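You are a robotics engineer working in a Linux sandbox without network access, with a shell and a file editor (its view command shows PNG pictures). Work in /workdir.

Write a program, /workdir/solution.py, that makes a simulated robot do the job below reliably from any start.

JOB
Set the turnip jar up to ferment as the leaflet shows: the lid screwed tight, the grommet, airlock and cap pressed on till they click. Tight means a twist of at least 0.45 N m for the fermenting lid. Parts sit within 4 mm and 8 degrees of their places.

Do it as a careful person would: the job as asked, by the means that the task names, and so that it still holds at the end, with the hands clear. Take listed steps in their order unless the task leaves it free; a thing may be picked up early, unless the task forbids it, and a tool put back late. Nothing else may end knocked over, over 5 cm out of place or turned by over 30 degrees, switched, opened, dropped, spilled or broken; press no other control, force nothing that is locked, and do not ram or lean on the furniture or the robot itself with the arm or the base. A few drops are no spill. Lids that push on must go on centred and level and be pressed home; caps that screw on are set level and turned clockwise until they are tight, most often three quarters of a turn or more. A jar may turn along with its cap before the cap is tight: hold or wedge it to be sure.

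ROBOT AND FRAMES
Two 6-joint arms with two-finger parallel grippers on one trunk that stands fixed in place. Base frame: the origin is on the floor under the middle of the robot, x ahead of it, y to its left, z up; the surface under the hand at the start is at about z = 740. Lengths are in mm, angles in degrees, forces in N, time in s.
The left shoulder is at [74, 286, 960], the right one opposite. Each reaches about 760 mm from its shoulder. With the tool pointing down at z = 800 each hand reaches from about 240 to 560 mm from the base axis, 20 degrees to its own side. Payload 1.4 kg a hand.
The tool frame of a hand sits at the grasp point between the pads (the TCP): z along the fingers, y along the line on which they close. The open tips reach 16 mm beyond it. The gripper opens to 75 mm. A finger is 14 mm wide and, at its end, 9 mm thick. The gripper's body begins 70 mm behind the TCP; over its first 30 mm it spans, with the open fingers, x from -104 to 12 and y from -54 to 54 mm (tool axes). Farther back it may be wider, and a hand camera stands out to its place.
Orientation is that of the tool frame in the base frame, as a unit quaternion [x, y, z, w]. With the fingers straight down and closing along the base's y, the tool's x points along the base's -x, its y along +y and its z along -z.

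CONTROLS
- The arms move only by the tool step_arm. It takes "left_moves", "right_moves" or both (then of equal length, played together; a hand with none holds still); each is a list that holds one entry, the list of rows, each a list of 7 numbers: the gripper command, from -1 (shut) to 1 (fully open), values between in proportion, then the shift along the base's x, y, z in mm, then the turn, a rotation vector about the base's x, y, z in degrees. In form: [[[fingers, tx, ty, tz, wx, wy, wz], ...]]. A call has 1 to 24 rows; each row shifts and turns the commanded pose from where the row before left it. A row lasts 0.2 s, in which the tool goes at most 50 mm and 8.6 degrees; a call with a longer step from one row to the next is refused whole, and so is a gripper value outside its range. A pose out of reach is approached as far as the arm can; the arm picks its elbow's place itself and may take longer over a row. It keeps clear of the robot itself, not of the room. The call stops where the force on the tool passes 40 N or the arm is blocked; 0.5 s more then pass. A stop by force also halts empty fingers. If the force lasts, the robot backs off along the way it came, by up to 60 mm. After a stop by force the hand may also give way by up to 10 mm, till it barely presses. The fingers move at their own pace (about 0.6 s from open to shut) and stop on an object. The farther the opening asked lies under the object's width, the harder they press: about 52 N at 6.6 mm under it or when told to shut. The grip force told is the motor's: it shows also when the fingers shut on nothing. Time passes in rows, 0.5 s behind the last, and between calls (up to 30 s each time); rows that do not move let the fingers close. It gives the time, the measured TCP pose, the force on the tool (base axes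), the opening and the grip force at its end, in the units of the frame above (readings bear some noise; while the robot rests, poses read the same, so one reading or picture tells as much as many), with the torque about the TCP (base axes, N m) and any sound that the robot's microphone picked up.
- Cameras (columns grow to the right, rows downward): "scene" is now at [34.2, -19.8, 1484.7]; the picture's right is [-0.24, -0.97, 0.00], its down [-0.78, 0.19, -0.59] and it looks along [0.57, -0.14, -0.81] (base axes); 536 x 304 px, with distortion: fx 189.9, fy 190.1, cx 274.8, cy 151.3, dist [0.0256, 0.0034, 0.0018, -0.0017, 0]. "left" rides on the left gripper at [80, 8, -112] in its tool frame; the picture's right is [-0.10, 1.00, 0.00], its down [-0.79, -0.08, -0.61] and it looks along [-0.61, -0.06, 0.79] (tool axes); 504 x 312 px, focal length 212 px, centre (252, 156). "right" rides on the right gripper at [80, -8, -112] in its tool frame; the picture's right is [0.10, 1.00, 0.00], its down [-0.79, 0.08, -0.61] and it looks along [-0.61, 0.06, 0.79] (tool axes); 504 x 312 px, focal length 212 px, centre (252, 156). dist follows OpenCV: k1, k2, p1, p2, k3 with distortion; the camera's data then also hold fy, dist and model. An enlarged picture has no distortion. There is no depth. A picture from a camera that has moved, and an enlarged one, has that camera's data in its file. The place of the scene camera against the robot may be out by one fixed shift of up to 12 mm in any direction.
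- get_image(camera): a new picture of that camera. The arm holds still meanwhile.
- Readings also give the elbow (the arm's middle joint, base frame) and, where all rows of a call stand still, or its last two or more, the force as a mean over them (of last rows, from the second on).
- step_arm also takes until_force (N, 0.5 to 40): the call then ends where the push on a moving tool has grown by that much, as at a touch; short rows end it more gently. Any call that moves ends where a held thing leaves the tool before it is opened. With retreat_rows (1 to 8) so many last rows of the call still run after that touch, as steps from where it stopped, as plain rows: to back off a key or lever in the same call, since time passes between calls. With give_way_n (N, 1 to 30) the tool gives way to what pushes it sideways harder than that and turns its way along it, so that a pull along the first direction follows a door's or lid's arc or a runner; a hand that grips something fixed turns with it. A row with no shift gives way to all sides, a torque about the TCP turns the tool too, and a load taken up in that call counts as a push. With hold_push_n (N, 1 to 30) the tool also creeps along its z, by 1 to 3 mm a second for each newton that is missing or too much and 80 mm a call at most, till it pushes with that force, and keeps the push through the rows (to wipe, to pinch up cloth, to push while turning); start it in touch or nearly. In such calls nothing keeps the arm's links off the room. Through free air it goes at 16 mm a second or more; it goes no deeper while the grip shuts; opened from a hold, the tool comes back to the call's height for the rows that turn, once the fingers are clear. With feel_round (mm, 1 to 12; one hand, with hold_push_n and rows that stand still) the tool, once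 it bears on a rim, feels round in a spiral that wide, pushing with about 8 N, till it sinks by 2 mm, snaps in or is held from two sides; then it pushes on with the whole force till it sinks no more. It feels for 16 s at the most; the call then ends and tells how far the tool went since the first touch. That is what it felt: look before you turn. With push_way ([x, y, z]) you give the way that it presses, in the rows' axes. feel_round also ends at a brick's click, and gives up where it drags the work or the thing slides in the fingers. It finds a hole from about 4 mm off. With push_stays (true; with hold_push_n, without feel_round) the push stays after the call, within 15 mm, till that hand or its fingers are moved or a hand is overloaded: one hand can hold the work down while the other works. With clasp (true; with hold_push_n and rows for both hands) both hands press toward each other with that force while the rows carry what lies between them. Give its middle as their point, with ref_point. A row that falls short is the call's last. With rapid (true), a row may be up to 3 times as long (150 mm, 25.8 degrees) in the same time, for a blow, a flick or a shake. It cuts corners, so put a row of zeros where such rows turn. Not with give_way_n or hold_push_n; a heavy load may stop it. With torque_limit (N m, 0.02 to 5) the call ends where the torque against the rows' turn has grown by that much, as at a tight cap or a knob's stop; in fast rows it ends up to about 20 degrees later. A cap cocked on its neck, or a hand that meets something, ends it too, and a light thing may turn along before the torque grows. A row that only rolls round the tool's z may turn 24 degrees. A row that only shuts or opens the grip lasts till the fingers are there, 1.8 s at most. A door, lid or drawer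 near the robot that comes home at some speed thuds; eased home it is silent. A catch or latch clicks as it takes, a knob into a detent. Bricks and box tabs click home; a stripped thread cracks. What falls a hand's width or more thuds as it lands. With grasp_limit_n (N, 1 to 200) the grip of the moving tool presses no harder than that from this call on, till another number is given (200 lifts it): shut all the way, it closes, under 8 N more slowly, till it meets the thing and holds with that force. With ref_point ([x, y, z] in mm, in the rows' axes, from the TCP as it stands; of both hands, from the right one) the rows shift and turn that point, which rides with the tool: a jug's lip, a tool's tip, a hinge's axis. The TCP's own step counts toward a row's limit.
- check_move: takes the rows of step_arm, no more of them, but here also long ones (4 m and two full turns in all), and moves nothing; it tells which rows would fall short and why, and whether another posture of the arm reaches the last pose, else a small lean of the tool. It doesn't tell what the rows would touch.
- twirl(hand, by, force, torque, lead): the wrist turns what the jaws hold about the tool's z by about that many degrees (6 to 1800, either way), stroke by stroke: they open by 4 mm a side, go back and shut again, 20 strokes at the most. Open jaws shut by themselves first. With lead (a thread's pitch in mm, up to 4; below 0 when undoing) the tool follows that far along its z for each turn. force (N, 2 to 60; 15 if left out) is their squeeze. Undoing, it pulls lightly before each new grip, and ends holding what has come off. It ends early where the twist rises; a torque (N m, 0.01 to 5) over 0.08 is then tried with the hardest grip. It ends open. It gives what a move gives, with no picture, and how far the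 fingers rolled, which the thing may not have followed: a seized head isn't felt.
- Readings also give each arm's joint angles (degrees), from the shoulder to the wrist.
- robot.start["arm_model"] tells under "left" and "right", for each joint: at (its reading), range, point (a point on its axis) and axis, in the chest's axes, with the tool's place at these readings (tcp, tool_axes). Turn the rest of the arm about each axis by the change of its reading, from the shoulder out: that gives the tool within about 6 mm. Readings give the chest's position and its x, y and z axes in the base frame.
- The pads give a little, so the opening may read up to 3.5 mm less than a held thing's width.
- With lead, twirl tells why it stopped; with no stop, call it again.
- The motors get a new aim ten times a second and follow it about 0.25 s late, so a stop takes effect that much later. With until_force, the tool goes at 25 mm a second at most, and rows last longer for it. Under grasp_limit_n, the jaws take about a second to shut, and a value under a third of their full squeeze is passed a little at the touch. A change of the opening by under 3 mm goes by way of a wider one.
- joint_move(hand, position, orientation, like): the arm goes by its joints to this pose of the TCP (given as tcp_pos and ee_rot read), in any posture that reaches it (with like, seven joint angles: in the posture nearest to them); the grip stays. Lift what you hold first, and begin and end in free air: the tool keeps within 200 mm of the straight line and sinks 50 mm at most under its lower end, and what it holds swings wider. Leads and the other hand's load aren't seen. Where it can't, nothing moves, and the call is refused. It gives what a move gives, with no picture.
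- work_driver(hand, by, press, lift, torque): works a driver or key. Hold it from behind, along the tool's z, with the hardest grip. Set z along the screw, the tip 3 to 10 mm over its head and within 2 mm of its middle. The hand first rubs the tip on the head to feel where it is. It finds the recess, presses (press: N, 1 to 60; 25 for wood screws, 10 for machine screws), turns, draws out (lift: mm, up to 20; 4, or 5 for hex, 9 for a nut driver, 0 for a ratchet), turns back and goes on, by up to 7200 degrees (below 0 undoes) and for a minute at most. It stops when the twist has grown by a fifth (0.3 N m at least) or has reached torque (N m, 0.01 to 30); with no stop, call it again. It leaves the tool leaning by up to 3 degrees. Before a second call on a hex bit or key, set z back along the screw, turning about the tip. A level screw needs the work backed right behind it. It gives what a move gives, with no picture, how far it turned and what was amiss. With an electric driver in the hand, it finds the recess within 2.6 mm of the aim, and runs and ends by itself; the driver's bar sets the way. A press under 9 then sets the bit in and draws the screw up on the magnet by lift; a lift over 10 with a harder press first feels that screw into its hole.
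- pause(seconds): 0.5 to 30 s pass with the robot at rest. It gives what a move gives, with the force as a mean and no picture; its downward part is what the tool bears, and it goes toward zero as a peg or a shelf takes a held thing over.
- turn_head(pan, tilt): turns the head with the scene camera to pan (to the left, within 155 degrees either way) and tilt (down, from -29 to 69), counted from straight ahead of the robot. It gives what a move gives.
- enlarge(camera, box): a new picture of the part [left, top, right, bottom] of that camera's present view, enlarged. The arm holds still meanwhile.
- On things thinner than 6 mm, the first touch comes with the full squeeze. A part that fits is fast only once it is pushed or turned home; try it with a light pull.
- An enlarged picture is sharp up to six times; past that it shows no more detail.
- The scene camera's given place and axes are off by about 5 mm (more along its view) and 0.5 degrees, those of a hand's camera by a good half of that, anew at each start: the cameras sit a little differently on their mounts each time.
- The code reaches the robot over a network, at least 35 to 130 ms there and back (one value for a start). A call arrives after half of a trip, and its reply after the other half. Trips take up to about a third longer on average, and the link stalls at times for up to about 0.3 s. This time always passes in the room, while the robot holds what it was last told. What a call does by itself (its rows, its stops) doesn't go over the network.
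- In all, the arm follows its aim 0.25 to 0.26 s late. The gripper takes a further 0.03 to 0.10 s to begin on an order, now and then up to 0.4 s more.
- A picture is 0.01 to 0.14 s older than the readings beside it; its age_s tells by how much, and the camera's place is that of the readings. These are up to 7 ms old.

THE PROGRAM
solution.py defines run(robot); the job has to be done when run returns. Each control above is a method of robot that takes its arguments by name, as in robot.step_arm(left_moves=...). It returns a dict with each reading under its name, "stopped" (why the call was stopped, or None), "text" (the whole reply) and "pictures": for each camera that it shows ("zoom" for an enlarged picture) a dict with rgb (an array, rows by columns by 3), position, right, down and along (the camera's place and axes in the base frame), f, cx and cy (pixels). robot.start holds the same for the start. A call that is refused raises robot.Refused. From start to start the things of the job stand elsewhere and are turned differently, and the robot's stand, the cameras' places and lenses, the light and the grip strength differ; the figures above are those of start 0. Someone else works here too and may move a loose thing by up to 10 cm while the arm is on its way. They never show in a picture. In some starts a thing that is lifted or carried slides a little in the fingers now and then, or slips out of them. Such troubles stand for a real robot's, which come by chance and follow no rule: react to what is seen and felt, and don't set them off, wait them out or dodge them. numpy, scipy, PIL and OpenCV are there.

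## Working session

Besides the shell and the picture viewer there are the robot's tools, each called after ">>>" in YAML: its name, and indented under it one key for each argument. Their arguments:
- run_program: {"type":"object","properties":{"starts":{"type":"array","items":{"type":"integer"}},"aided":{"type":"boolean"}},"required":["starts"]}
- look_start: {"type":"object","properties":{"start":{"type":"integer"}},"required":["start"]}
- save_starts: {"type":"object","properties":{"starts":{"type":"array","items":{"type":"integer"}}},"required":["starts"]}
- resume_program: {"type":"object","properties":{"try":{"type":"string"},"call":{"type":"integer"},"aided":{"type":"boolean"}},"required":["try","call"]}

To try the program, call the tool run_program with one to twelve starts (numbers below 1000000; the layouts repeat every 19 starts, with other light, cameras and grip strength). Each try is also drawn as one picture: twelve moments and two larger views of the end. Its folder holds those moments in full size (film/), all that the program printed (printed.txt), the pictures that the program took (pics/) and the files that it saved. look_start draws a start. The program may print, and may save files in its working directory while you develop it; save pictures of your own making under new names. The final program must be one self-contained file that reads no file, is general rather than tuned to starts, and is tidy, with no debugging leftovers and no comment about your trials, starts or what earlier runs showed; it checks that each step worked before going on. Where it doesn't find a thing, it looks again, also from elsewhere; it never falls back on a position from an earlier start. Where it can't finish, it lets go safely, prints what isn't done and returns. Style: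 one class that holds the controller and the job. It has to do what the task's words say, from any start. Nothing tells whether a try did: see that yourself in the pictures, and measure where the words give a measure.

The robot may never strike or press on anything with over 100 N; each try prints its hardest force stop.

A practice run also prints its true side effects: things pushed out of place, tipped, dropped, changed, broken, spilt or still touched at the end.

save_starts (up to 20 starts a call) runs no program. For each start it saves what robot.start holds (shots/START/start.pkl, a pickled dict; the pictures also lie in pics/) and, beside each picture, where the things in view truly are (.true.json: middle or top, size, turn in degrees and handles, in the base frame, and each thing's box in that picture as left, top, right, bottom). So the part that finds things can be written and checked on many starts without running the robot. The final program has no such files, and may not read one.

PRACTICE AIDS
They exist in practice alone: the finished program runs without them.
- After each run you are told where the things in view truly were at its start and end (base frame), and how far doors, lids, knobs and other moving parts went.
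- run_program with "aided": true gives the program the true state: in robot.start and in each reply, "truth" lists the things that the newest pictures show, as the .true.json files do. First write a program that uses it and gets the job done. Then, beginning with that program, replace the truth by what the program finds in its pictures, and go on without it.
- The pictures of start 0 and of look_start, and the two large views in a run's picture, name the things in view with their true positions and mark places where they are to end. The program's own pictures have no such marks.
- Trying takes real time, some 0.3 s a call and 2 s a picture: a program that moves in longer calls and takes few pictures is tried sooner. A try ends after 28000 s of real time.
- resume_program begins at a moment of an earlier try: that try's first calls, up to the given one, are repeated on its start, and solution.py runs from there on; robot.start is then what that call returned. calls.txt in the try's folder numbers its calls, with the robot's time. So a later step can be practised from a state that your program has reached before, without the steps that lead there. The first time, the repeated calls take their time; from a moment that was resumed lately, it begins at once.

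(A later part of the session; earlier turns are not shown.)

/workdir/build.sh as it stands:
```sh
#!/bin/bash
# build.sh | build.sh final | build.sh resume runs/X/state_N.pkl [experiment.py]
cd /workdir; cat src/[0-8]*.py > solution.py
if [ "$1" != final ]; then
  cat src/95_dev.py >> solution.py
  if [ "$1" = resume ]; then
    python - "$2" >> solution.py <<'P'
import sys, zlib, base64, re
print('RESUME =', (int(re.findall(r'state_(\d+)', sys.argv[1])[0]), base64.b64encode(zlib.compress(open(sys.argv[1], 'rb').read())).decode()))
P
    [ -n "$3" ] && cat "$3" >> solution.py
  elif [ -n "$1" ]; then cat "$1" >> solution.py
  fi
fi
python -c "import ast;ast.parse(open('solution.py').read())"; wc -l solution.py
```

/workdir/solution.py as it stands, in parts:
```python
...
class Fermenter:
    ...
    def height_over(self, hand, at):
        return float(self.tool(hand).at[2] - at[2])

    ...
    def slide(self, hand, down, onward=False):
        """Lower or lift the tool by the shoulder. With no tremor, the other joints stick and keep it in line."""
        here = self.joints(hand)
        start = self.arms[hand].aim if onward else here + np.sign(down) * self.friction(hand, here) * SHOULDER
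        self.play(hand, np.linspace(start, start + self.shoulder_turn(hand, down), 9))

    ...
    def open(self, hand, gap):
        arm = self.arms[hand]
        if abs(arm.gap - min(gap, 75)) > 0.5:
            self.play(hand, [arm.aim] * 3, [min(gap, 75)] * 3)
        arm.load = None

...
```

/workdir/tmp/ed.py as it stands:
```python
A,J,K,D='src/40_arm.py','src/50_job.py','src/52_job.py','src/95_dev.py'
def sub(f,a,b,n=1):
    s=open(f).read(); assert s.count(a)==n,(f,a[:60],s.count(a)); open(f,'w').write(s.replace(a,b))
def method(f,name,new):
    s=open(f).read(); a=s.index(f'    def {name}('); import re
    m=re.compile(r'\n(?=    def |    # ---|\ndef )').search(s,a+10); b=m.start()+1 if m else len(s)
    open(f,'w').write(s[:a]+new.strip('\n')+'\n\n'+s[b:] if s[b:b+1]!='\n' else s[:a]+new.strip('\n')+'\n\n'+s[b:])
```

```bash
cd /workdir && ls && diff solution.py tmp/solution_059.py && echo same && wc -l solution.py src/*.py && grep -n "def let_down" -A60 src/50_job.py
```

```text
build.sh
calib_prof.py
dat.py
devlib.py
ev.py
kin.py
mont.py
pics
pt.py
runs
rv.py
shots
solution.py
src
start0
sv.py
tmp
tr.py
vdev.py
vt.py
same
  2471 solution.py
    72 src/10_geom.py
   122 src/20_shapes.py
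   282 src/30_vision.py
   231 src/32_survey.py
   267 src/40_arm.py
   742 src/50_job.py
   755 src/52_job.py
   133 src/95_dev.py
    31 src/base_dev.py
    44 src/kin_dev.py
  5150 total
156:    def let_down(self, hand, at, axes, clear):
157-        """Bring the tool to a pose, slowly and with no tremor. It is lined up this high over it, clear of all."""
158-        posture, error = self.solve(hand, at, axes), self.cameras[hand].error
159-        over, near = (forward(hand, posture - self.shoulder_turn(hand, up), error) for up in (clear + 10, clear))
160-        self.ease(hand, over.at, over.axes, 2.0, within=3.0)
161-        self.creep(hand, near.at + near.axes @ PAD)
162-        self.slide(hand, clear, onward=True)
163-
164-    def relax(self, hand):
165-        """Stop pushing, without pulling: aim the arm at where it is."""
166-        self.play(hand, np.linspace(self.arms[hand].aim, self.joints(hand), 4)[1:], bearing=True)
167-
168-    def shift(self, hand, by, pace=1.0):
169-        """Move the tool straight, by as much of this shift as the arm can. The shoulder lifts it by the rest."""
170-        aim, error = self.arms[hand].aim, self.cameras[hand].error
171-        here = forward(hand, aim, error)
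172-        path = inverse(hand, here.at + np.outer(np.arange(1, 9) / 8, by), here.axes, error)
173-        reached = ((path > JOINT_LOW + 1) & (path < JOINT_HIGH - 1)).all(1) & (path[:, 2] > STRETCHED)
174-        reached = np.cumprod(reached) > 0
175-        path = np.vstack([aim, path[reached]])
176-        self.sweep(hand, [*path[1:], path[-1] - self.shoulder_turn(hand, by[2] * (1 - reached.mean()))], pace)
177-
178-    def withdraw(self, hand):
179-        arm = self.arms[hand]
180-        way, arm.way_out = arm.way_out, UP
181-        self.shift(hand, 50 * way, 0.35)
182-
183-    def open(self, hand, gap):
184-        arm = self.arms[hand]
185-        if abs(arm.gap - min(gap, 75)) > 0.5:
186-            self.play(hand, [arm.aim] * 3, [min(gap, 75)] * 3)
187-        arm.load = None
188-
189-    def shut(self, hand, width):
190-        """Close the fingers gently on something of this width, then with their whole force."""
191-        arm = self.arms[hand]
192-        gaps = [*np.arange(arm.gap - 6, max(width - 4, 1), -6), 0, 0, 0]
193-        self.play(hand, [arm.aim] * len(gaps), gaps)
194-        if not width - 5 < self.gap(hand) < width + 3:
195-            raise RuntimeError(f"the fingers shut to {self.gap(hand)} mm, not on {width:.0f}")
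196-
197-    # ------------------------------------------------------------ keeping clear
198-
199-    def ground(self, points):
200-        """Height of the table, a board or the gasket's rack under these points."""
201-        height = np.full(np.shape(points)[:-1], TABLE)
202-        for board in self.boards:
203-            height[(abs((points - board.at) @ board.axes)[..., :2] < [130, 120]).all(-1)] = TABLE + BOARD
204-        if self.rack is not None:
205-            height[np.linalg.norm((points - self.rack)[..., :2], axis=-1) < 47] = TABLE + 2 * BOARD
206-        return height
207-
208-    def furniture(self):
209-        """All that stands still: the robot's stand, the table, the boards and the leaflet."""
210-        found = [block((0, 0, 565), (178, 700, 300)), block((500, -760, 900), (700, 130, 600))]
211-        found.append(block(((self.edge or 200) + 500, 0, TABLE - 50), (500, 900, 50)))
212-        found += [block(board.at, (130, 120, BOARD), board.axes) for board in self.boards]
213-        if self.boards:
214-            grey = self.boards[1]
215-            found += [block(grey.at + grey.axes @ [*spot, BOARD], size) for spot, *size in PEGS]
216-        if self.rack is not None:
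```

```bash
cd /workdir && sed -n 1,156p src/50_job.py
```

```text
# ---------------------------------------------------------------- the controller and the job

class Fermenter:
    """Sets the turnip jar up to ferment. A step that goes wrong raises RuntimeError and is tried again."""

    def __init__(self, robot):
        self.robot, self.now = robot, dict(robot.start)
        self.arms = {hand: Data(aim=self.joints(hand), gap=75.0, friction=FRICTION, load=None, parked=False,
                                way_out=UP) for hand in SIDES}
        self.cameras = {name: Data(error=NO_ERROR, shift=np.zeros(3), colour=None, lens=None,
                                   home=self.joints(name) if name in SIDES else None) for name in (*SIDES, 'scene')}
        self.sightings, self.things, self.fitted, self.boards, self.missed = [], [], [], [], []
        self.jar = self.handle = self.leaflet = self.edge = self.rack = self.placed = None
        self.calibrated, self.centred, self.handle_seen, self.tight = [], 0, False, False
        self.to_run_down, self.snaps, self.clicks, self.tried = THREAD, 0, 0, []

    # ------------------------------------------------------------ readings and motion

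    def call(self, control, **arguments):
        reply = getattr(self.robot, control)(**arguments)
        self.now.update(reply)
        heard = str(reply.get('heard') or '')
        self.snaps += heard.count('snap') + heard.count('click')
        self.clicks += heard.count('snap') + heard.count('click') - heard.count('pop')
        return reply

    def reading(self, hand):
        return np.array(self.now[hand + '_tcp_pos']), Rotation.from_quat(self.now[hand + '_ee_rot']).as_matrix()

    def joints(self, hand):
        """The joint angles, reckoned from the tool's reading, which is finer than their own."""
        read = np.array(self.now[hand + '_joint angles'])[[0, 1, 3, 4, 5, 6]]
        reckoned = inverse(hand, *self.reading(hand))
        return reckoned if abs(reckoned - read).max() < 1 else read

    def tool(self, hand):
        """Where the tool truly is."""
        return forward(hand, self.joints(hand), self.cameras[hand].error)

    def gap(self, hand):
        return self.now[hand + '_finger_gap']

    def solve(self, hand, at, axes):
        joints = inverse(hand, at, axes, self.cameras[hand].error)
        if not ((joints > JOINT_LOW + 1) & (joints < JOINT_HIGH - 1)).all():
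            raise RuntimeError(f'the {hand} arm does not reach there')
        return joints

    def steps(self, hand, path):
        """The tool's shift and turn from each of these postures to the next."""
        places = forward(hand, np.vstack([self.arms[hand].aim, path]))
        turns = turn_of(places.axes[1:] @ np.swapaxes(places.axes[:-1], 1, 2))
        return np.hstack([np.diff(places.at, axis=0), turns])

    def barred(self, hand, path):
        """Tells whether the robot would hold an arm back from these postures, to keep it off the other one."""
        rows = [[1.0, *step] for step in self.steps(hand, path).tolist()]
        return 'other arm' in self.call('check_move', **{hand + '_moves': [rows]})['text']

    def play(self, hand, path, gaps=None, bearing=False):
        """Tell an arm these joint angles, one to a row. It may be stopped only if it is meant to bear on something."""
        arm, rows = self.arms[hand], []
        for step, gap in zip(self.steps(hand, path), [arm.gap] * len(path) if gaps is None else gaps):
            count = int(max(norm(step[:3]) / 49, norm(step[3:]) / 8.4)) + 1
            rows += [[float(gap) / 37.5 - 1, *(step / count).tolist()]] * count
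            arm.gap = gap
        for first in range(0, len(rows), 24):
            stopped = self.call('step_arm', **{hand + '_moves': [rows[first:first + 24]]})['stopped']
            if stopped:
                arm.aim = self.joints(hand)
                arm.load = None if 'left the tool' in stopped else arm.load
                if bearing and 'blocked' in stopped:
                    return
                raise RuntimeError(f'the {hand} arm stopped: {stopped}')
        arm.aim = np.array(path[-1])

    def sweep(self, hand, corners, pace=1.0):
        """Move through these postures in free air, softly, each joint told ahead by as much as it sticks."""
        corners = np.vstack([self.arms[hand].aim, corners])
        steps = np.diff(corners, axis=0)
        ways = np.linalg.norm(np.diff(forward(hand, corners).at, axis=0), axis=1)
        rows = np.maximum.reduce([ways / 28, abs(steps).max(1) / 5, abs(steps[:, 1:4].sum(1)) / 5]) / pace + 1e-3
        marks = np.append(0, np.cumsum(rows))
        count = int(np.ceil(marks[-1])) + 2
        speeds = np.minimum(np.minimum(np.arange(count), np.arange(count)[::-1]) + 1, 3)
        times = np.cumsum(speeds) / speeds.sum() * marks[-1]
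        path = np.array([np.interp(times, marks, joint) for joint in corners.T]).T
        ahead = np.clip(np.diff(path, axis=0, prepend=corners[:1]) / 0.04, -1, 1) * self.friction(hand, path)
        self.play(hand, np.vstack([path + ahead, path[-1] + ahead[-1], path[-1]]))
        self.arms[hand].aim = self.joints(hand)

    def friction(self, hand, joints):
        """Half the band (degrees) in which each joint sticks; it is wider the farther the arm reaches."""
        reach = np.linalg.norm(forward(hand, joints).at[..., :2] - [60, 300 * SIDES[hand]], axis=-1, keepdims=True)
        return self.arms[hand].friction * (1 + np.array([0, 0.0016, 0.0006, 0.0006, 0, 0]) * (reach - 480))

    def tremble(self, hand, path, fading=8, strength=1.3):
        """A path with a tremor on it that keeps the joints from sticking, and that fades out at its end."""
        path = np.vstack([path, np.repeat(path[-1:], fading + 1, axis=0)])
        sizes = np.concatenate([np.full(len(path) - fading - 1, strength), np.linspace(strength, 0.7, fading), [0]])
        wave = np.where((np.arange(len(path)) + 1) // 2 % 2, -1.0, 1.0) * sizes
        return path + np.outer(wave, SHAKE * self.friction(hand, path[-1]))

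    def line(self, hand, at, axes, step):
        """Postures along the straight line from the tool's aim to a pose."""
        here = forward(hand, self.arms[hand].aim, self.cameras[hand].error)
        turned = turn_of(axes @ here.axes.T)
        count = int(max(norm(at - here.at), 3 * norm(turned)) / step) + 1
        shares = np.arange(1, count + 1) / count
        return self.solve(hand, here.at + np.outer(shares, at - here.at),
                          np.array([turn(share * turned) @ here.axes for share in shares]))

    def ease(self, hand, at, axes, step=3.5, within=np.inf, free=True):
        """Bring the tool to a pose exactly. In free air the aim is then tied to where the arm came to rest."""
        for _ in range(3):
            self.play(hand, self.tremble(hand, self.line(hand, at, axes, step)))
            if free and self.now[hand + '_force'][2] > 6:
                raise RuntimeError(f'the {hand} hand has met something')
            if free:
                self.arms[hand].aim = self.joints(hand)
            if norm((self.tool(hand).at - at) * [1, 1, 0.5]) < within:
                break

    def height_over(self, hand, at):
        return float(self.tool(hand).at[2] - at[2])

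    def shoulder_turn(self, hand, down):
        """The turn of the shoulder alone that lowers the tool by so much."""
        return np.degrees(down / norm(self.tool(hand).at[:2] - [60, 300 * SIDES[hand]])) * SHOULDER

    def slide(self, hand, down, onward=False):
        """Lower or lift the tool by the shoulder. With no tremor, the other joints stick and keep it in line."""
        here = self.joints(hand)
        start = self.arms[hand].aim if onward else here + np.sign(down) * self.friction(hand, here) * SHOULDER
        self.play(hand, np.linspace(start, start + self.shoulder_turn(hand, down), 9))

    def creep(self, hand, at):
        """Bring the pads down to a place, finely: three joints are told on, step by step, till each slips there."""
        arm, error = self.arms[hand], self.cameras[hand].error
        for near in np.linspace(0.45, 1.45, 40):
            here, landed = self.joints(hand), self.now[hand + '_force'][2] > 5
            places = forward(hand, here + 0.01 * np.vstack([np.zeros(6), CREEPING]), error)
            pads = places.at + places.axes @ PAD
            levers, miss = (pads[1:] - pads[0]) / 0.01, at - pads[0]
            if norm(miss[:2]) < near + landed and (miss[2] > -1.5 or landed):
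                return
            lack = np.linalg.solve(levers.T, miss + 2 * max(norm(miss[:2]) - near, 0) * UP)
            lack[1] = 0 if landed else max(lack[1], 0)
            lack = lack * (abs(lack) * np.linalg.norm(levers, axis=1) > 0.3) @ CREEPING
            step = np.sign(lack) * np.maximum(0.6 * abs(lack), 0.15 * self.friction(hand, here))
            self.play(hand, np.linspace(arm.aim, arm.aim + step, 4)[1:])
        raise RuntimeError(f'the {hand} arm does not come to rest in line')

    def let_down(self, hand, at, axes, clear):
```

```bash
cd /workdir && sed -n 380,755p src/52_job.py
```

```text
            if angle(cap.axis, UP) >= 6:
                hand, axes = self.nudge(cap)
            elif cap.at[2] > self.seat('cap').at[2] + 6:
                raise RuntimeError('the cap lies on top of the rim')
            else:
                return hand, axes
        raise RuntimeError('the cap hangs askew')

    def insert(self, hand, axes):
        """Put the part that a hand holds in its place, let go of it, and see that it sits there."""
        load = self.arms[hand].load
        name, part = load.name, PARTS[load.name]
        lower = 14 * (len(self.fitted) - 1) if name == 'weight' else 0
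        meet, stop = part.meet - lower, part.stop - lower
        load.tries += 1
        self.tried.append(Data(hand=hand, at=self.seat(name).at + part.stop * UP, axes=axes))
        self.placed = Data(name=name, meet=meet, snaps=self.snaps, looks=0)
        at, axes = self.bring_over(hand, axes, meet)
        if name == 'cap' and self.attempt(self.sight_across, hand):
            at, axes = self.holding(hand, self.seat(name), axes)
        if name == 'bell':
            stop = max(stop, self.fitted[6].at[2] + SHAPES['cup'].height / 2 + TIP + 7 - (at + axes @ PAD)[2])
        if name in ('bell', 'cap'):
            self.let_down(hand, at + stop * UP, axes, meet + 3.5 - stop)
        elif not self.enter(hand, at, axes, meet) and name != 'gasket':
            raise RuntimeError(f'the {name} does not go in')
        if name == 'weight' and self.height_over(hand, at) > stop + 2:
            self.slide(hand, self.height_over(hand, at) - stop)
        load.fixed = True
        if part.press and not part.tips:
            self.play(hand, self.tremble(hand, self.line(hand, at + stop * UP, axes, 2.5), 5))
            self.lean(hand, at + stop * UP, axes, 0.0, part.press)
        high = self.height_over(hand, at)
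        self.relax(hand)
        self.open(hand, load.hold.width + (3.5 if name == 'weight' else 14))
        if name == 'weight':
            self.open(hand, load.hold.width - 18)
        if name == 'cap' and self.snaps == self.placed.snaps:
            (hand, axes), high = self.right_cap(hand, axes), 1.0
        if part.tips and self.snaps == self.placed.snaps:
            self.press_home(hand, name, axes, max(high, 1.0))
        self.shift(hand, (meet - (high if part.tips else stop) + 35) * UP, 0.3)
        self.confirm(hand)

    def sight_placed(self, hand):
        """See where the part that was let go over the jar has come to lie."""
        name, meet, seat = self.placed.name, self.placed.meet, self.seat(self.placed.name)
        margin = 45.0 if self.placed.looks else 12.0
        view = self.look(hand, np.vstack([around(name, seat, margin), around(name, pose(seat.at + meet * UP), 4.0)]))
        self.refit(view, self.under(name), [(name, seat)])
        seat, others = self.seat(name), self.others()
        seat.at = seat.at + (name == 'lid') * PARTS[name].stop * UP
        seen, high = (fit(name, pose(seat.at + up * UP), view, others, 7.0, 6.0, (5.0, 5.0, 8.0))
                      for up in (0, 0.75 * meet))
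        seen = high if high.score > max(seen.score + 0.1, 0.65) else seen
        if seen.score < 0.6:
            start, leans = search(name, seat, view, margin)[0], (15, 90) if SHAPES[name].radius < 20 else (15,)
            starts = [pose(start.at, turn(lean * level(way)) @ UP) for lean in leans for way in range(0, 360, 60)]
            other = best_fit(name, [start, *starts], view, others, 7.0, 8.0, enough=0.85)
            seen = other if other.score > 0.68 else seen
        self.placed.looks += 1
        return seen, seat

    def confirm(self, hand):
        """Count the part that was put on as fitted if it has clicked or, if it has no click, is seen in its place."""
        placed, (seen, seat) = self.placed, self.sight_placed(hand)
        name, part, off = placed.name, PARTS[placed.name], seen.at - seat.at
        if not (part.tips and self.snaps > placed.snaps):
            if seen.score < 0.55 or seen.seen < 0.2:
                raise RuntimeError(f'the {name} is not to be seen in its place')
            if part.tips or not -9 < off[2] < part.play[0] or norm(off[:2]) > 14 or angle(seen.axis, UP) > part.play[1]:
                self.things.append(self.new_thing(name, seen))
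                raise RuntimeError(f'the {name} has not gone home')
        self.fitted.append(Data(name=name, at=seen.at if name == 'follower' else seat.at, axis=UP))
        self.tried, self.placed = [], None

    def follower_aside(self):
        return norm((self.fitted[0].at - self.jar.at)[:2])

    def sight_follower(self):
        """See from above how far the follower is off the jar's axis. The jar is taken to lean as it seems to."""
        follower = self.fitted[0]
        hand = self.vantage(follower.at + 20 * UP, lambda sight: 10 * (1 + sight[:, 2]), (190.0, 230.0))
        self.sight_jar(hand)
        view = self.look(hand, around('follower', follower, 16.0))
        if not (self.refit(view, self.jar) and self.refit(view, follower)):
            raise RuntimeError('the follower is not to be seen in the jar')
        leaning = pose(self.jar.at + SHAPES['jar'].height / 2 * (UP - follower.axis), follower.axis)
        jar = fit('jar', leaning, view, self.others(self.jar), 3.0, 0.5, (4.0, 4.0, 2.5))
        off, sight = follower.at - stacked(['jar', 'follower'], jar)[1][1].at, follower.at - view.eye
        return (off - sight * (off @ jar.axis) / (sight @ jar.axis)) * [1, 1, 0]

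    def centre_follower(self, within):
        """The follower slides about in the jar: take it by its stem and steer it to the middle of the jar's mouth."""
        follower, hold = self.fitted[0], Data(level=21.0, aside=0.0, roll=0.0, width=12.0)
        for attempts in range(5):
            off = self.sight_follower()
            if norm(off) < within + 0.3 * attempts:
                self.centred = len(self.fitted)
                return
            hand, heading, tilt = self.easiest_grip(follower)
            self.take_hold(hand, follower, hold, heading, tilt)
            for looks in range(4):
                self.check_seat(hand, self.jar)
                here, held = self.tool(hand), self.load_pose(hand)
                lack = (self.jar.at - held.at - hold.level * held.axis) * [1, 1, 0]
                if not looks:
                    depth_error = (lack + off) @ level(heading) * level(heading)
                if norm(lack - depth_error) < 0.9:
                    break
                self.creep(hand, here.at + here.axes @ PAD + lack - depth_error)
            for part in self.fitted:
                part.at = np.append(self.jar.at[:2], part.at[2])
            self.relax(hand)
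            self.open(hand, 30)
            self.shift(hand, 45 * UP, 0.3)
        raise RuntimeError('the follower does not stay in the middle')

    # ------------------------------------------------------------ screwing the lid on

    def stroke_range(self, hand):
        """The cost of a hand's turning the lid, its tilt, and the heading from which and how far it can turn it."""
        lid = self.fitted[4]
        costs = self.grips('lid', pose(lid.at), lid, fitting=True).all[list(SIDES).index(hand), 0]
        usable = np.isfinite(costs) & (costs < costs.min() + 1.5) & (TILTS[:, None] > 10)
        k = np.argmax(usable.sum(1) - np.minimum(costs.min(1), 99))
        first = last = costs[k].argmin()
        while usable[k, (first + 1) % len(HEADINGS)] and first - last < 10:
            first += 1
        while usable[k, last - 1] and first - last < 11:
            last -= 1
        return Data(cost=costs[k].min() + 60 / (first - last) if first > last else np.inf, tilt=TILTS[k],
                    first=10.0 * first - 180, span=10.0 * (first - last))

    def short_strokes(self, hand, holder):
        """The cost of turning the lid by 30 degrees, by tilt and first heading, with the other arm in this place."""
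        lid, error = self.fitted[4], self.cameras[hand].error
        tilts, headings = np.meshgrid(TILTS, HEADINGS, indexing='ij')
        at, axes = grip_on(pose(lid.at), holds('lid')[0], headings, tilts)
        postures, lifted = (inverse(hand, at + up * UP, axes, error) for up in (0, 32))
        costs = (strain(postures) + strain(lifted)) / 2 + ((tilts - 30) / 25) ** 2
        costs[abs(tilts - 25) > 30] = np.inf
        reached, around_it = np.isfinite(costs), self.obstacles(hand, lid) + arm_blocks(holder)
        if reached.any():
            room = clearances(forward(hand, postures[reached], error), hand_balls(72)[16:], around_it)
            costs[reached] += lack_of(room.min(1))
        return np.max([np.roll(costs, k, axis=1) for k in range(4)], axis=0)

    def last_stroke(self, hand):
        """The best short stroke that the robot will make while its other hand holds the jar."""
        costs = self.short_strokes(hand, self.tool(OTHER[hand]))
        heights, turned = np.array([32, 20, 10] + [0] * 7), np.array([0] * 7 + [10, 20, 30])
        while costs.min() < 8:
            k, j = np.unravel_index(costs.argmin(), costs.shape)
            at, axes = grip_on(pose(self.fitted[4].at), holds('lid')[0], HEADINGS[j] - turned, TILTS[k])
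            postures = self.solve(hand, at + np.outer(heights, UP), axes)
            if not self.barred(hand, self.pushing(hand, postures, [0] * 4 + [4, 8] + [12] * 4)):
                return Data(cost=costs[k, j], tilt=TILTS[k], first=HEADINGS[j], span=30.0)
            costs[k - 1:k + 2, np.arange(j - 1, j + 2) % len(HEADINGS)] = np.inf
        raise RuntimeError('one hand is in the way of the other')

    def stroke(self, hand, way, degrees, force, step, enough):
        """Grip the lid's knob and turn it clockwise, pushing down, till the twist is enough.

        Returns how far it has turned, and the twist after each step.
        """
        if not np.isfinite(way.cost):
            raise RuntimeError(f'the {hand} hand cannot turn the lid')
        lid = self.fitted[4]
        self.take_hold(hand, lid, holds('lid')[0], way.first, way.tilt)
        here = self.tool(hand)
        swung = lambda by: (lid.at + about(2, -by) @ (here.at - lid.at), about(2, -by) @ here.axes)
        self.lean(hand, *swung(0), 0.0, force, rows=1)
        turned, twists = 0.0, [0.0]
        while turned < degrees and twists[-1] < enough(twists):
            angles = np.linspace(turned, min(turned + step(twists[-1]), degrees), int(step(twists[-1]) / 5) + 2)[1:]
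            postures = [self.solve(hand, *swung(by)) for by in angles]
            self.play(hand, self.pushing(hand, postures, [force] * len(angles)), bearing=True)
            turned = angles[-1]
            twists.append(self.now[hand + '_moment'][2])
        turned = -turn_of(self.tool(hand).axes @ here.axes.T)[2]
        lid.at[2] = max(lid.at[2] - PITCH * turned / 360, self.seat('lid').at[2])
        self.lean(hand, *swung(turned), force, 0.0, rows=1)
        self.open(hand, 72)
        self.shift(hand, 35 * UP, 0.5)
        return turned, twists[1:]

    def run_down(self):
        """Turn the lid down its thread till it is snug. The push on the lid keeps the jar from turning so far."""
        ways = {hand: self.stroke_range(hand) for hand in SIDES}
        hand = min(SIDES, key=lambda hand: ways[hand].cost + self.arms[hand].parked)
        self.park(OTHER[hand])
        running = []

        def snug(twists):
            return SNUG + (max(np.median(running + twists[1:-1]), 0.1) if len(running + twists) > 2 else SNUG)

        while self.to_run_down > 0:
            degrees = min(ways[hand].span, self.to_run_down + 10)
            turned, twists = self.stroke(hand, ways[hand], degrees, 20.0, lambda twist: 25.0, snug)
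            self.to_run_down = 0 if twists[-1] >= snug([0.0] + twists) else self.to_run_down - max(turned, 10)
            running += twists
        self.sight_jar(hand)

    def handle_grip(self, heading, aslant, tilt):
        axes = tool(heading + 180 + aslant, tilt)
        return self.jar.at + 86 * level(heading) - axes @ (PAD - [0, 0, 6]), axes

    def handle_grips(self, hand, by):
        """The ways for a hand to hold the jar's handle, once that has been turned clockwise by so much.

        Fingers that shut aslant on it swing the jar round.
        """
        slants, tilts = (each.ravel() for each in np.meshgrid(np.arange(-40, 41, 10.0), np.arange(40, 71, 10.0)))
        error, (at, axes) = self.cameras[hand].error, self.handle_grip(self.handle - by, slants, tilts)
        postures, backed = (inverse(hand, at - back * axes[..., 2], axes, error) for back in (0, 45))
        inward = wrap(SIDES[hand] * (self.handle - by + slants) - 90)
        costs = (strain(postures) + strain(backed)) / 2 + (slants / 30) ** 2 + (by > 0) * (2 + by / 60)
        costs += 0.4 * np.maximum(abs(slants) - 10, 0) + 8 * (by < 60 and not self.handle_seen)
        costs += np.maximum(60 - tilts, 0) * (0.04 + np.maximum(inward - 15, 0) / 150)
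        for tried in self.tried:
            costs += 3 * ramp(degrees_apart(axes, tried.axes), 25, 5) * (tried.hand == hand)
        for k in np.flatnonzero(np.isfinite(costs) & (abs(inward - 20) <= 50)):
            room = clearances(forward(hand, np.array([postures[k], backed[k]]), error), hand_balls(44),
                              self.obstacles(hand, 'handle')).min()
            if room > 6:
                yield Data(cost=costs[k] + 3 * ramp(room, 18, 4) ** 2, hand=hand, by=by, aslant=slants[k],
                           tilt=tilts[k], place=forward(hand, postures[k], error))

    def plan_hold(self):
        """Which hand is to hold the jar's handle, how, and how far the jar must be turned for it first."""
        options, best = [], Data(cost=np.inf)
        loose = np.vstack([[0, 0, 0], *(ring_points(thing.name, thing) for thing in self.things)])
        for by in range(0, 360, 10):
            if by and distance_to([handle_block(self.jar, self.handle - by - 15)], loose).min() < 5:
                break
            options += [option for hand in SIDES for option in self.handle_grips(hand, by)]
        for option in sorted(options, key=lambda option: option.cost):
            if option.cost < best.cost:
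                option.cost += self.short_strokes(OTHER[option.hand], option.place).min()
                best = min(best, option, key=lambda option: option.cost)
        if not np.isfinite(best.cost):
            raise RuntimeError('no hand can hold the jar')
        return best

    def hold_handle(self, hold):
        hand = hold.hand
        self.open(hand, 44)
        at, axes = self.handle_grip(self.handle, hold.aslant, hold.tilt)
        self.tried.append(Data(hand=hand, at=at, axes=axes))
        self.travel(hand, self.solve(hand, at - 45 * axes[:, 2], axes))
        self.arms[hand].way_out = -axes[:, 2]
        self.ease(hand, at, axes, free=False)
        self.shut(hand, 12.0)

    def tighten(self):
        """Twist the lid tight while the other hand holds the jar by its handle."""
        hold = self.plan_hold()
        hand = OTHER[hold.hand]
        if hold.by:
            way = self.stroke_range(hand)
            self.handle -= self.stroke(hand, way, min(hold.by + 5, way.span), 3.0, lambda twist: 50.0,
                                       lambda twists: TIGHT)[0]
            return self.sight_jar(hand)
        self.hold_handle(hold)
        way = self.last_stroke(hand)
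        for _ in range(10):
            twists = self.stroke(hand, way, way.span, 10.0, lambda twist: 5.0 if twist < 0.5 else 3.5,
                                 lambda twists: TIGHT)[1]
            self.tight = twists[-1] >= TIGHT
            if self.tight:
                break
        self.open(hold.hand, 44)
        self.withdraw(hold.hand)

    # ------------------------------------------------------------ the job

    def prepare(self):
        """Map the table and get to know both arms."""
        self.call('turn_head', pan=0, tilt=60)
        for hand in SIDES:
            self.park(hand)
        self.snap('scene')
        self.survey()
        for hand in SIDES:
            if hand not in self.calibrated:
                self.calibrate(hand)
                self.park(hand)
        self.survey()
        self.seek(PARTS)

    def step(self, after_trouble):
        """Do the next thing that is to be done."""
        done = len(self.fitted)
        if len(self.calibrated) < 2:
            return self.prepare()
        if after_trouble or (done == 5 and self.to_run_down <= 0 and not self.tight):
            self.survey()
        if done == 5 and not self.tight:
            return self.run_down() if self.to_run_down > 0 else self.tighten()
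        holder = next((hand for hand in SIDES if self.arms[hand].load), None)
        if holder or self.placed and self.placed.looks > 2:
            self.placed = None
        if self.centred < done <= 3 and not (holder or self.placed) and (done == 3 or self.follower_aside() > 6):
            return self.centre_follower(1.7 if done == 3 else 4.0)
        if self.placed and ORDER[done] in self.missing():
            steep = 0.85 - 0.15 * self.placed.looks
            hand = self.vantage(self.seat(ORDER[done]).at, lambda sight: 10 * abs(sight[:, 2] + steep), (200.0, 250.0))
            self.sight_jar(hand)
            return self.confirm(hand)
        for thing in self.things:
            if thing.name == ORDER[done] and self.stands_ready(thing) and len(self.tried) < 4:
                return self.press_again(thing)
        if not after_trouble:
            self.glance()
        hand = holder or self.fetch(ORDER[done])
        plan = self.plan_onward(hand)
        if plan.stopover:
            return self.put_down(hand, plan.stopover, plan.axes_there)
        return self.insert(hand, plan.axes_there)

    def draw_back(self):
        """After a trouble: stop pushing, let go of all but a part that is being carried, and lift the hands."""
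        for hand, arm in self.arms.items():
            if not arm.parked:
                self.relax(hand)
                if not arm.load or arm.load.fixed or self.gap(hand) < arm.load.hold.width - 6:
                    wider = 30 if arm.way_out[2] < 1 else 3.5 if 52 < self.gap(hand) < 56 else 14
                    self.open(hand, max(arm.gap, self.gap(hand) + wider))
        for hand, arm in self.arms.items():
            if not arm.parked:
                self.withdraw(hand)

    def give_up(self):
        """Put down what is held, and take the hands away."""
        self.draw_back()
        for hand, arm in self.arms.items():
            if arm.load:
                name, axes = arm.load.name, self.tool(hand).axes
                spot = min(self.free_spots(name, None), key=lambda spot: norm(spot - self.tool(hand).at))
                axes = tool(heading_of(spot - [60, 300 * SIDES[hand], 0]), 20)
                goal = pose(spot, axes @ arm.load.axis)
                goal.at[2] += spot[2] - ring_points(name, goal)[:, 2].min()
                self.put_down(hand, goal, axes)
            self.park(hand)

    def attempt(self, action, *arguments):
        """Tells whether an action went through."""
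        try:
            action(*arguments)
        except (RuntimeError, ValueError, IndexError, cv2.error, self.robot.Refused) as trouble:
            print('Trouble:', trouble)
            return False
        return True

    def undone(self):
        sprung = self.clicks < sum(PARTS[part.name].tips > 0 for part in self.fitted)
        return (ORDER[len(self.fitted):] + ['tightening the lid'] * (not self.tight)
                + ['a joint of the airlock, which has sprung open'] * sprung)

    def work(self):
        troubles, went_well = 0, True
        for _ in range(80):
            done = len(self.fitted)
            if done == len(ORDER) or troubles == 8:
                break
            went_well = self.attempt(self.step, not went_well)
            troubles = 0 if len(self.fitted) > done else troubles + (not went_well)
            if not went_well:
                self.attempt(self.draw_back)
        self.attempt(self.give_up)
        print('Not done: ' + ', '.join(self.undone()) if self.undone() else 'The jar is set up.')


def run(robot):
    Fermenter(robot).work()
```

```bash
cd /workdir && ls runs | tail -15 && d=$(ls -d runs/*059*217* 2>/dev/null); echo $d; ls $d | head; cat $d/printed.txt; tail -75 $d/calls.txt | cut -c1-200
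```

```text
058_start205
058_start206
058_start207
059_start208
059_start209
059_start210
059_start211
059_start212
059_start213
059_start214
059_start215
059_start216
059_start217
059_start218
059_start219
runs/059_start217
calls.txt
film
film.png
pics
printed.txt
solution.py
Trouble: the follower is not to be seen in its place
Not done: a joint of the airlock, which has sprung open
563 1132.8 s step_arm
564 1135.4 s step_arm
565 1138.6 s step_arm
566 1140.6 s step_arm
567 1143.0 s step_arm
568 1143.1 s enlarge
569 1147.5 s step_arm
570 1147.6 s enlarge
571 1151.6 s step_arm
572 1155.0 s step_arm
573 1155.1 s enlarge
574 1155.3 s enlarge
575 1160.4 s step_arm
576 1161.6 s step_arm
577 1162.8 s step_arm
578 1164.0 s step_arm
579 1165.2 s step_arm
580 1166.5 s step_arm
581 1167.7 s step_arm
582 1168.9 s step_arm
583 1170.1 s step_arm
584 1171.3 s step_arm
585 1172.5 s step_arm
586 1173.8 s step_arm
587 1175.0 s step_arm
588 1176.2 s step_arm
589 1177.4 s step_arm
590 1179.8 s step_arm
591 1181.0 s step_arm
592 1182.4 s step_arm
593 1185.6 s step_arm
594 1185.7 s enlarge
595 1190.8 s step_arm
596 1192.2 s step_arm
597 1192.3 s enlarge
598 1192.4 s enlarge
599 1198.0 s step_arm
600 1198.1 s enlarge
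601 1201.9 s step_arm
602 1203.7 s step_arm
603 1207.5 s step_arm
604 1207.6 s enlarge
605 1211.3 s step_arm
606 1214.5 s step_arm
607 1216.3 s step_arm
608 1218.7 s step_arm
609 1218.9 s enlarge
610 1224.7 s step_arm
611 1224.8 s enlarge
612 1228.8 s step_arm
613 1232.0 s step_arm
614 1232.1 s enlarge
615 1232.4 s enlarge
616 1236.5 s step_arm
617 1236.7 s enlarge
618 1240.5 s step_arm
619 1241.7 s step_arm
620 1242.9 s step_arm
621 1244.1 s step_arm
622 1245.3 s step_arm
623 1246.5 s step_arm
624 1247.7 s step_arm
625 1250.1 s step_arm
626 1251.3 s step_arm
627 1252.7 s step_arm
628 1255.5 s step_arm
629 1255.7 s enlarge
630 1257.3 s step_arm
631 1258.5 s step_arm
632 1260.2 s step_arm
633 1264.0 s step_arm
634 1268.2 s step_arm
635 1272.0 s step_arm
636 1276.6 s step_arm
637 1278.0 s step_arm
```

```bash
cd /workdir && sed -n 255,380p src/52_job.py; grep -n "PARTS = " -A22 src/*.py | head -50
```

```text
                break
        for posture, push, press in zip(self.solve(hand, places, tipped @ axes), pushes, presses):
            aim = posture + lean_on(hand, posture, error, arm.load.at, push * far - press * UP)
            self.play(hand, self.tremble(hand, np.linspace(arm.aim, aim, 11)[1:], 5, 1.2))

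    def enter(self, hand, at, axes, meet):
        """Feel the part into the mouth of its seat. Tells whether it has sunk in."""
        self.ease(hand, at + (meet + 4) * UP, axes, 2.0, within=1.5)
        if self.arms[hand].load.name == 'gasket':
            self.hook_in(hand, at, axes)
            if self.height_over(hand, at) > meet - 4:
                self.hook_in(hand, at, axes)
        else:
            self.play(hand, self.tremble(hand, self.line(hand, at + max(meet - 9, 0) * UP, axes, 1.5), 3))
        for force, radius in ((3.0, 2.5), (4.0, 4.5)):
            height = self.height_over(hand, at)
            if height < meet - 4.5:
                break
            self.lean(hand, at + (height - 1) * UP, axes, force / 2, force, radius, 18)
        return self.height_over(hand, at) < meet - 4.5

    def taps(self, hand, at, axes):
        """Paths that set the finger tips down on a spot again and again, and let them patter on it."""
        for up in (0.5, 0.0, 1.0, -0.5, 0.5, -1.0, 1.5, 0.0):
            self.ease(hand, at + 5 * UP, axes, 2.0)
            yield self.tremble(hand, self.line(hand, at + up * UP, axes, 1.5), 3, 1.1)
            yield self.tremble(hand, [self.arms[hand].aim] * 6, 3)
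            self.relax(hand)

    def presses(self, hand, at, axes, high, force):
        """Paths that press ever harder. The shoulder is told ahead by as much as it sticks, so the push is straight."""
        for more in (0, 2, 4):
            self.let_down(hand, at + (high - 1.5) * UP, axes, 5.5)
            posture = self.joints(hand)
            for push in np.arange(force + more) + 1:
                posture[1] = self.joints(hand)[1]
                yield self.pushing(hand, [posture] * 2, [push] * 2) + SHOULDER * self.friction(hand, posture)
            self.relax(hand)
            high = np.clip(self.height_over(hand, at), 1.0, high)
            self.slide(hand, -10.0)

    def tips_on(self, hand, name, axes, high):
        """The tool's pose with its tips on top of a part in its seat, tilted further if the arm would be stretched."""
        top, tilts = self.seat(name).at + (SHAPES[name].height / 2 + TIP) * UP, np.arange(0, 16, 5.0)
        options = axes @ about(1, -tilts)
        lifted = inverse(hand, top + (high + 15) * UP - options @ PAD, options, self.cameras[hand].error)
        axes = options[np.argmin(2 * strain(lifted) + tilts / 20)]
        return top - axes @ PAD, axes

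    def press_home(self, hand, name, axes, high):
        """Press on a part, which stands so high over its seat, till it clicks. Light taps mostly do for the cap.

        The finger tips do it: were the part held, its click would jerk the joint under it open.
        """
        part, snaps = PARTS[name], self.snaps
        at, axes = self.tips_on(hand, name, axes, high)
        self.ease(hand, at + (high + 12) * UP, axes, 2.5)
        self.open(hand, part.tips)
        taps = self.taps(hand, at, axes) if name == 'cap' else ()
        for path in itertools.chain(taps, self.presses(hand, at, axes, high, part.press)):
            if self.snaps == snaps:
                self.play(hand, path, bearing=True)
            if self.snaps > snaps:
                return self.relax(hand)

    def stands_ready(self, thing):
        """Tells whether a part stands in the mouth of its seat, so that it only wants pressing."""
        part, off = PARTS[thing.name], thing.at - self.seat(thing.name).at
        return part.tips and norm(off[:2]) < 6 and -4 < off[2] < part.meet - 3 and angle(thing.axis, UP) < 8

    def press_again(self, thing):
        name, high = thing.name, max(thing.at[2] - self.seat(thing.name).at[2], 1.0)
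        hand, heading, tilt = self.easiest_grip(thing)
        self.tried.append(Data(hand=hand, at=thing.at, axes=tool(heading, tilt)))
        at, axes = self.tips_on(hand, name, tool(heading, tilt), high + 10)
        self.open(hand, 75)
        self.travel(hand, self.beside(hand, at + (high + 32) * UP, axes))
        self.sight_jar(hand)
        self.travel(hand, self.solve(hand, self.tips_on(hand, name, axes, high)[0] + (high + 20) * UP, axes))
        self.check_seat(hand, self.under(name))
        self.forget(thing)
        self.placed = Data(name=name, meet=PARTS[name].meet, snaps=self.snaps, looks=0)
        self.press_home(hand, name, axes, high)
        self.shift(hand, 45 * UP, 0.3)
        self.confirm(hand)

    def sight_cap(self, hand):
        """See how the cap lies on the cup: level, or hooked over one side of its rim."""
        seat = self.seat('cap')
        view = self.look(hand, around('cap', seat, 16.0))
        start = search('cap', pose(seat.at + 3 * UP), view, 14.0)[0]
        starts = [pose(start.at, unit(UP + 0.3 * level(heading))) for heading in range(0, 360, 60)]
        cap = best_fit('cap', [start, *starts], view, self.others(), 5.0, 4.0, enough=0.9)
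        if cap.score < 0.55 or cap.seen < 0.3:
            raise RuntimeError('the cap is not to be seen on the cup')
        self.move_jar((cap.at - 8 * cap.axis - seat.at) * [1, 1, 0])
        return cap

    def nudge(self, cap):
        """Push a cap that hangs askew toward its high side with one finger. Returns the hand and its axes."""
        hold, low = holds('cap')[0], unit(cap.axis * [1, 1, 0])
        costs = self.grips('cap', self.seat('cap'), fitting=True).all[:, 0]
        costs += 15 * np.cos(np.radians(HEADINGS - heading_of(low))) ** 2
        h, k, j = np.unravel_index(costs.argmin(), costs.shape)
        hand, (at, axes) = list(SIDES)[h], grip_on(self.seat('cap'), hold, HEADINGS[j], TILTS[k])
        self.park(OTHER[hand])
        self.open(hand, 72)
        self.travel(hand, self.solve(hand, at + 45 * UP, axes))
        self.ease(hand, at + 30 * UP, axes, 2.0)
        cap, out = self.sight_cap(hand), axes[:, 1] * np.sign(axes[:, 1] @ low)
        at, axes = grip_on(pose(cap.at - 3 * UP - 6 * out), hold, HEADINGS[j], TILTS[k])
        self.ease(hand, at, axes, 2.0)
        here = self.tool(hand)
        edge = (ring_points('cap', cap) - here.at - here.axes @ PAD) @ out
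        gap = 2 * max(edge.max() - NUDGE, NUDGE + 1 - edge.min())
        self.play(hand, [self.arms[hand].aim] * 6, np.minimum(gap + np.array([10, 6.6, 3.3, 0, 0, 0]), 72))
        self.open(hand, 72)
        self.shift(hand, 32 * UP, 0.3)
        return hand, axes

    def right_cap(self, hand, axes):
        """See to it that the cap, once let go, lies level on the cup. Returns the hand over it and its axes."""
        self.shift(hand, 22 * UP, 0.3)
        for _ in range(6):
            cap = self.sight_cap(hand)
            if angle(cap.axis, UP) >= 6:
src/40_arm.py:224:PARTS = {
src/40_arm.py-225-    'follower': handling(12.0, (37.0, 28.0), meet=52.0, lean=45.0, press=1.0, play=(8.0, 12.0)),
src/40_arm.py-226-    'weight': handling(54.0, (8.5,), meet=45.0, lean=45.0, stop=36.0, play=(9.0, 13.0)),
src/40_arm.py-227-    'gasket': handling(10.0, (9.0,), meet=7.5, lean=65.0, press=4.0, aside=40.0, play=(3.2, 3.2)),
src/40_arm.py-228-    'lid': handling(52.0, (29.5,), meet=16.0, lean=45.0, stop=6.4, press=4.0, play=(3.5, 5.0)),
src/40_arm.py-229-    'grommet': handling(26.0, (22.0, 14.0), meet=10.5, lean=12.0, press=13.0, tips=8.0, ends=True),
src/40_arm.py-230-    'cup': handling(36.0, (40.0,), meet=19.0, lean=0.0, press=8.0, tilt=70.0, tips=27.0),
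src/40_arm.py-231-    'bell': handling(21.0, (30.0, 17.0), meet=39.0, lean=15.0, stop=16.0, tilt=95.0, play=(5.0, 8.0), ends=True),
src/40_arm.py-232-    'cap': handling(42.0, (8.5,), meet=9.0, lean=45.0, stop=4.0, press=12.0, tips=16.0, ends=True),
src/40_arm.py-233-}
src/40_arm.py-234-TILTS = np.arange(-180.0, 180.0, 5.0)
src/40_arm.py-235-HEADINGS = np.arange(-180.0, 180.0, 10.0)
src/40_arm.py-236-
src/40_arm.py-237-
src/40_arm.py-238-def holds(name):
src/40_arm.py-239-    """The ways to hold a part: the pads' level over its middle, their offset from its axis, and the tool's roll."""
src/40_arm.py-240-    part, height = PARTS[name], SHAPES[name].height
src/40_arm.py-241-    found = [Data(level=level - height / 2, aside=side * part.aside, roll=0.0, width=part.width)
src/40_arm.py-242-             for level in part.levels for side in ((-1, 1) if part.aside else (0,))]
src/40_arm.py-243-    return found + [Data(level=0.0, aside=0.0, roll=90.0, width=height)] * part.ends
src/40_arm.py-244-
src/40_arm.py-245-
src/40_arm.py-246-def tool_at(at, hold, axes):
```

```bash
cd /workdir && python - <<'EOF'
exec(open('tmp/ed.py').read())
sub(J, "        self.slide(hand, clear, onward=True)\n", "        self.slide(hand, np.clip(self.height_over(hand, at), 0, clear), onward=True)\n")
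EOF
./build.sh final && diff solution.py tmp/solution_059.py; awk 'length>120' solution.py | wc -l; python -c "import solution"
```

```text
2471 solution.py
1136c1136
<         self.slide(hand, np.clip(self.height_over(hand, at), 0, clear), onward=True)
---
>         self.slide(hand, clear, onward=True)
0
```

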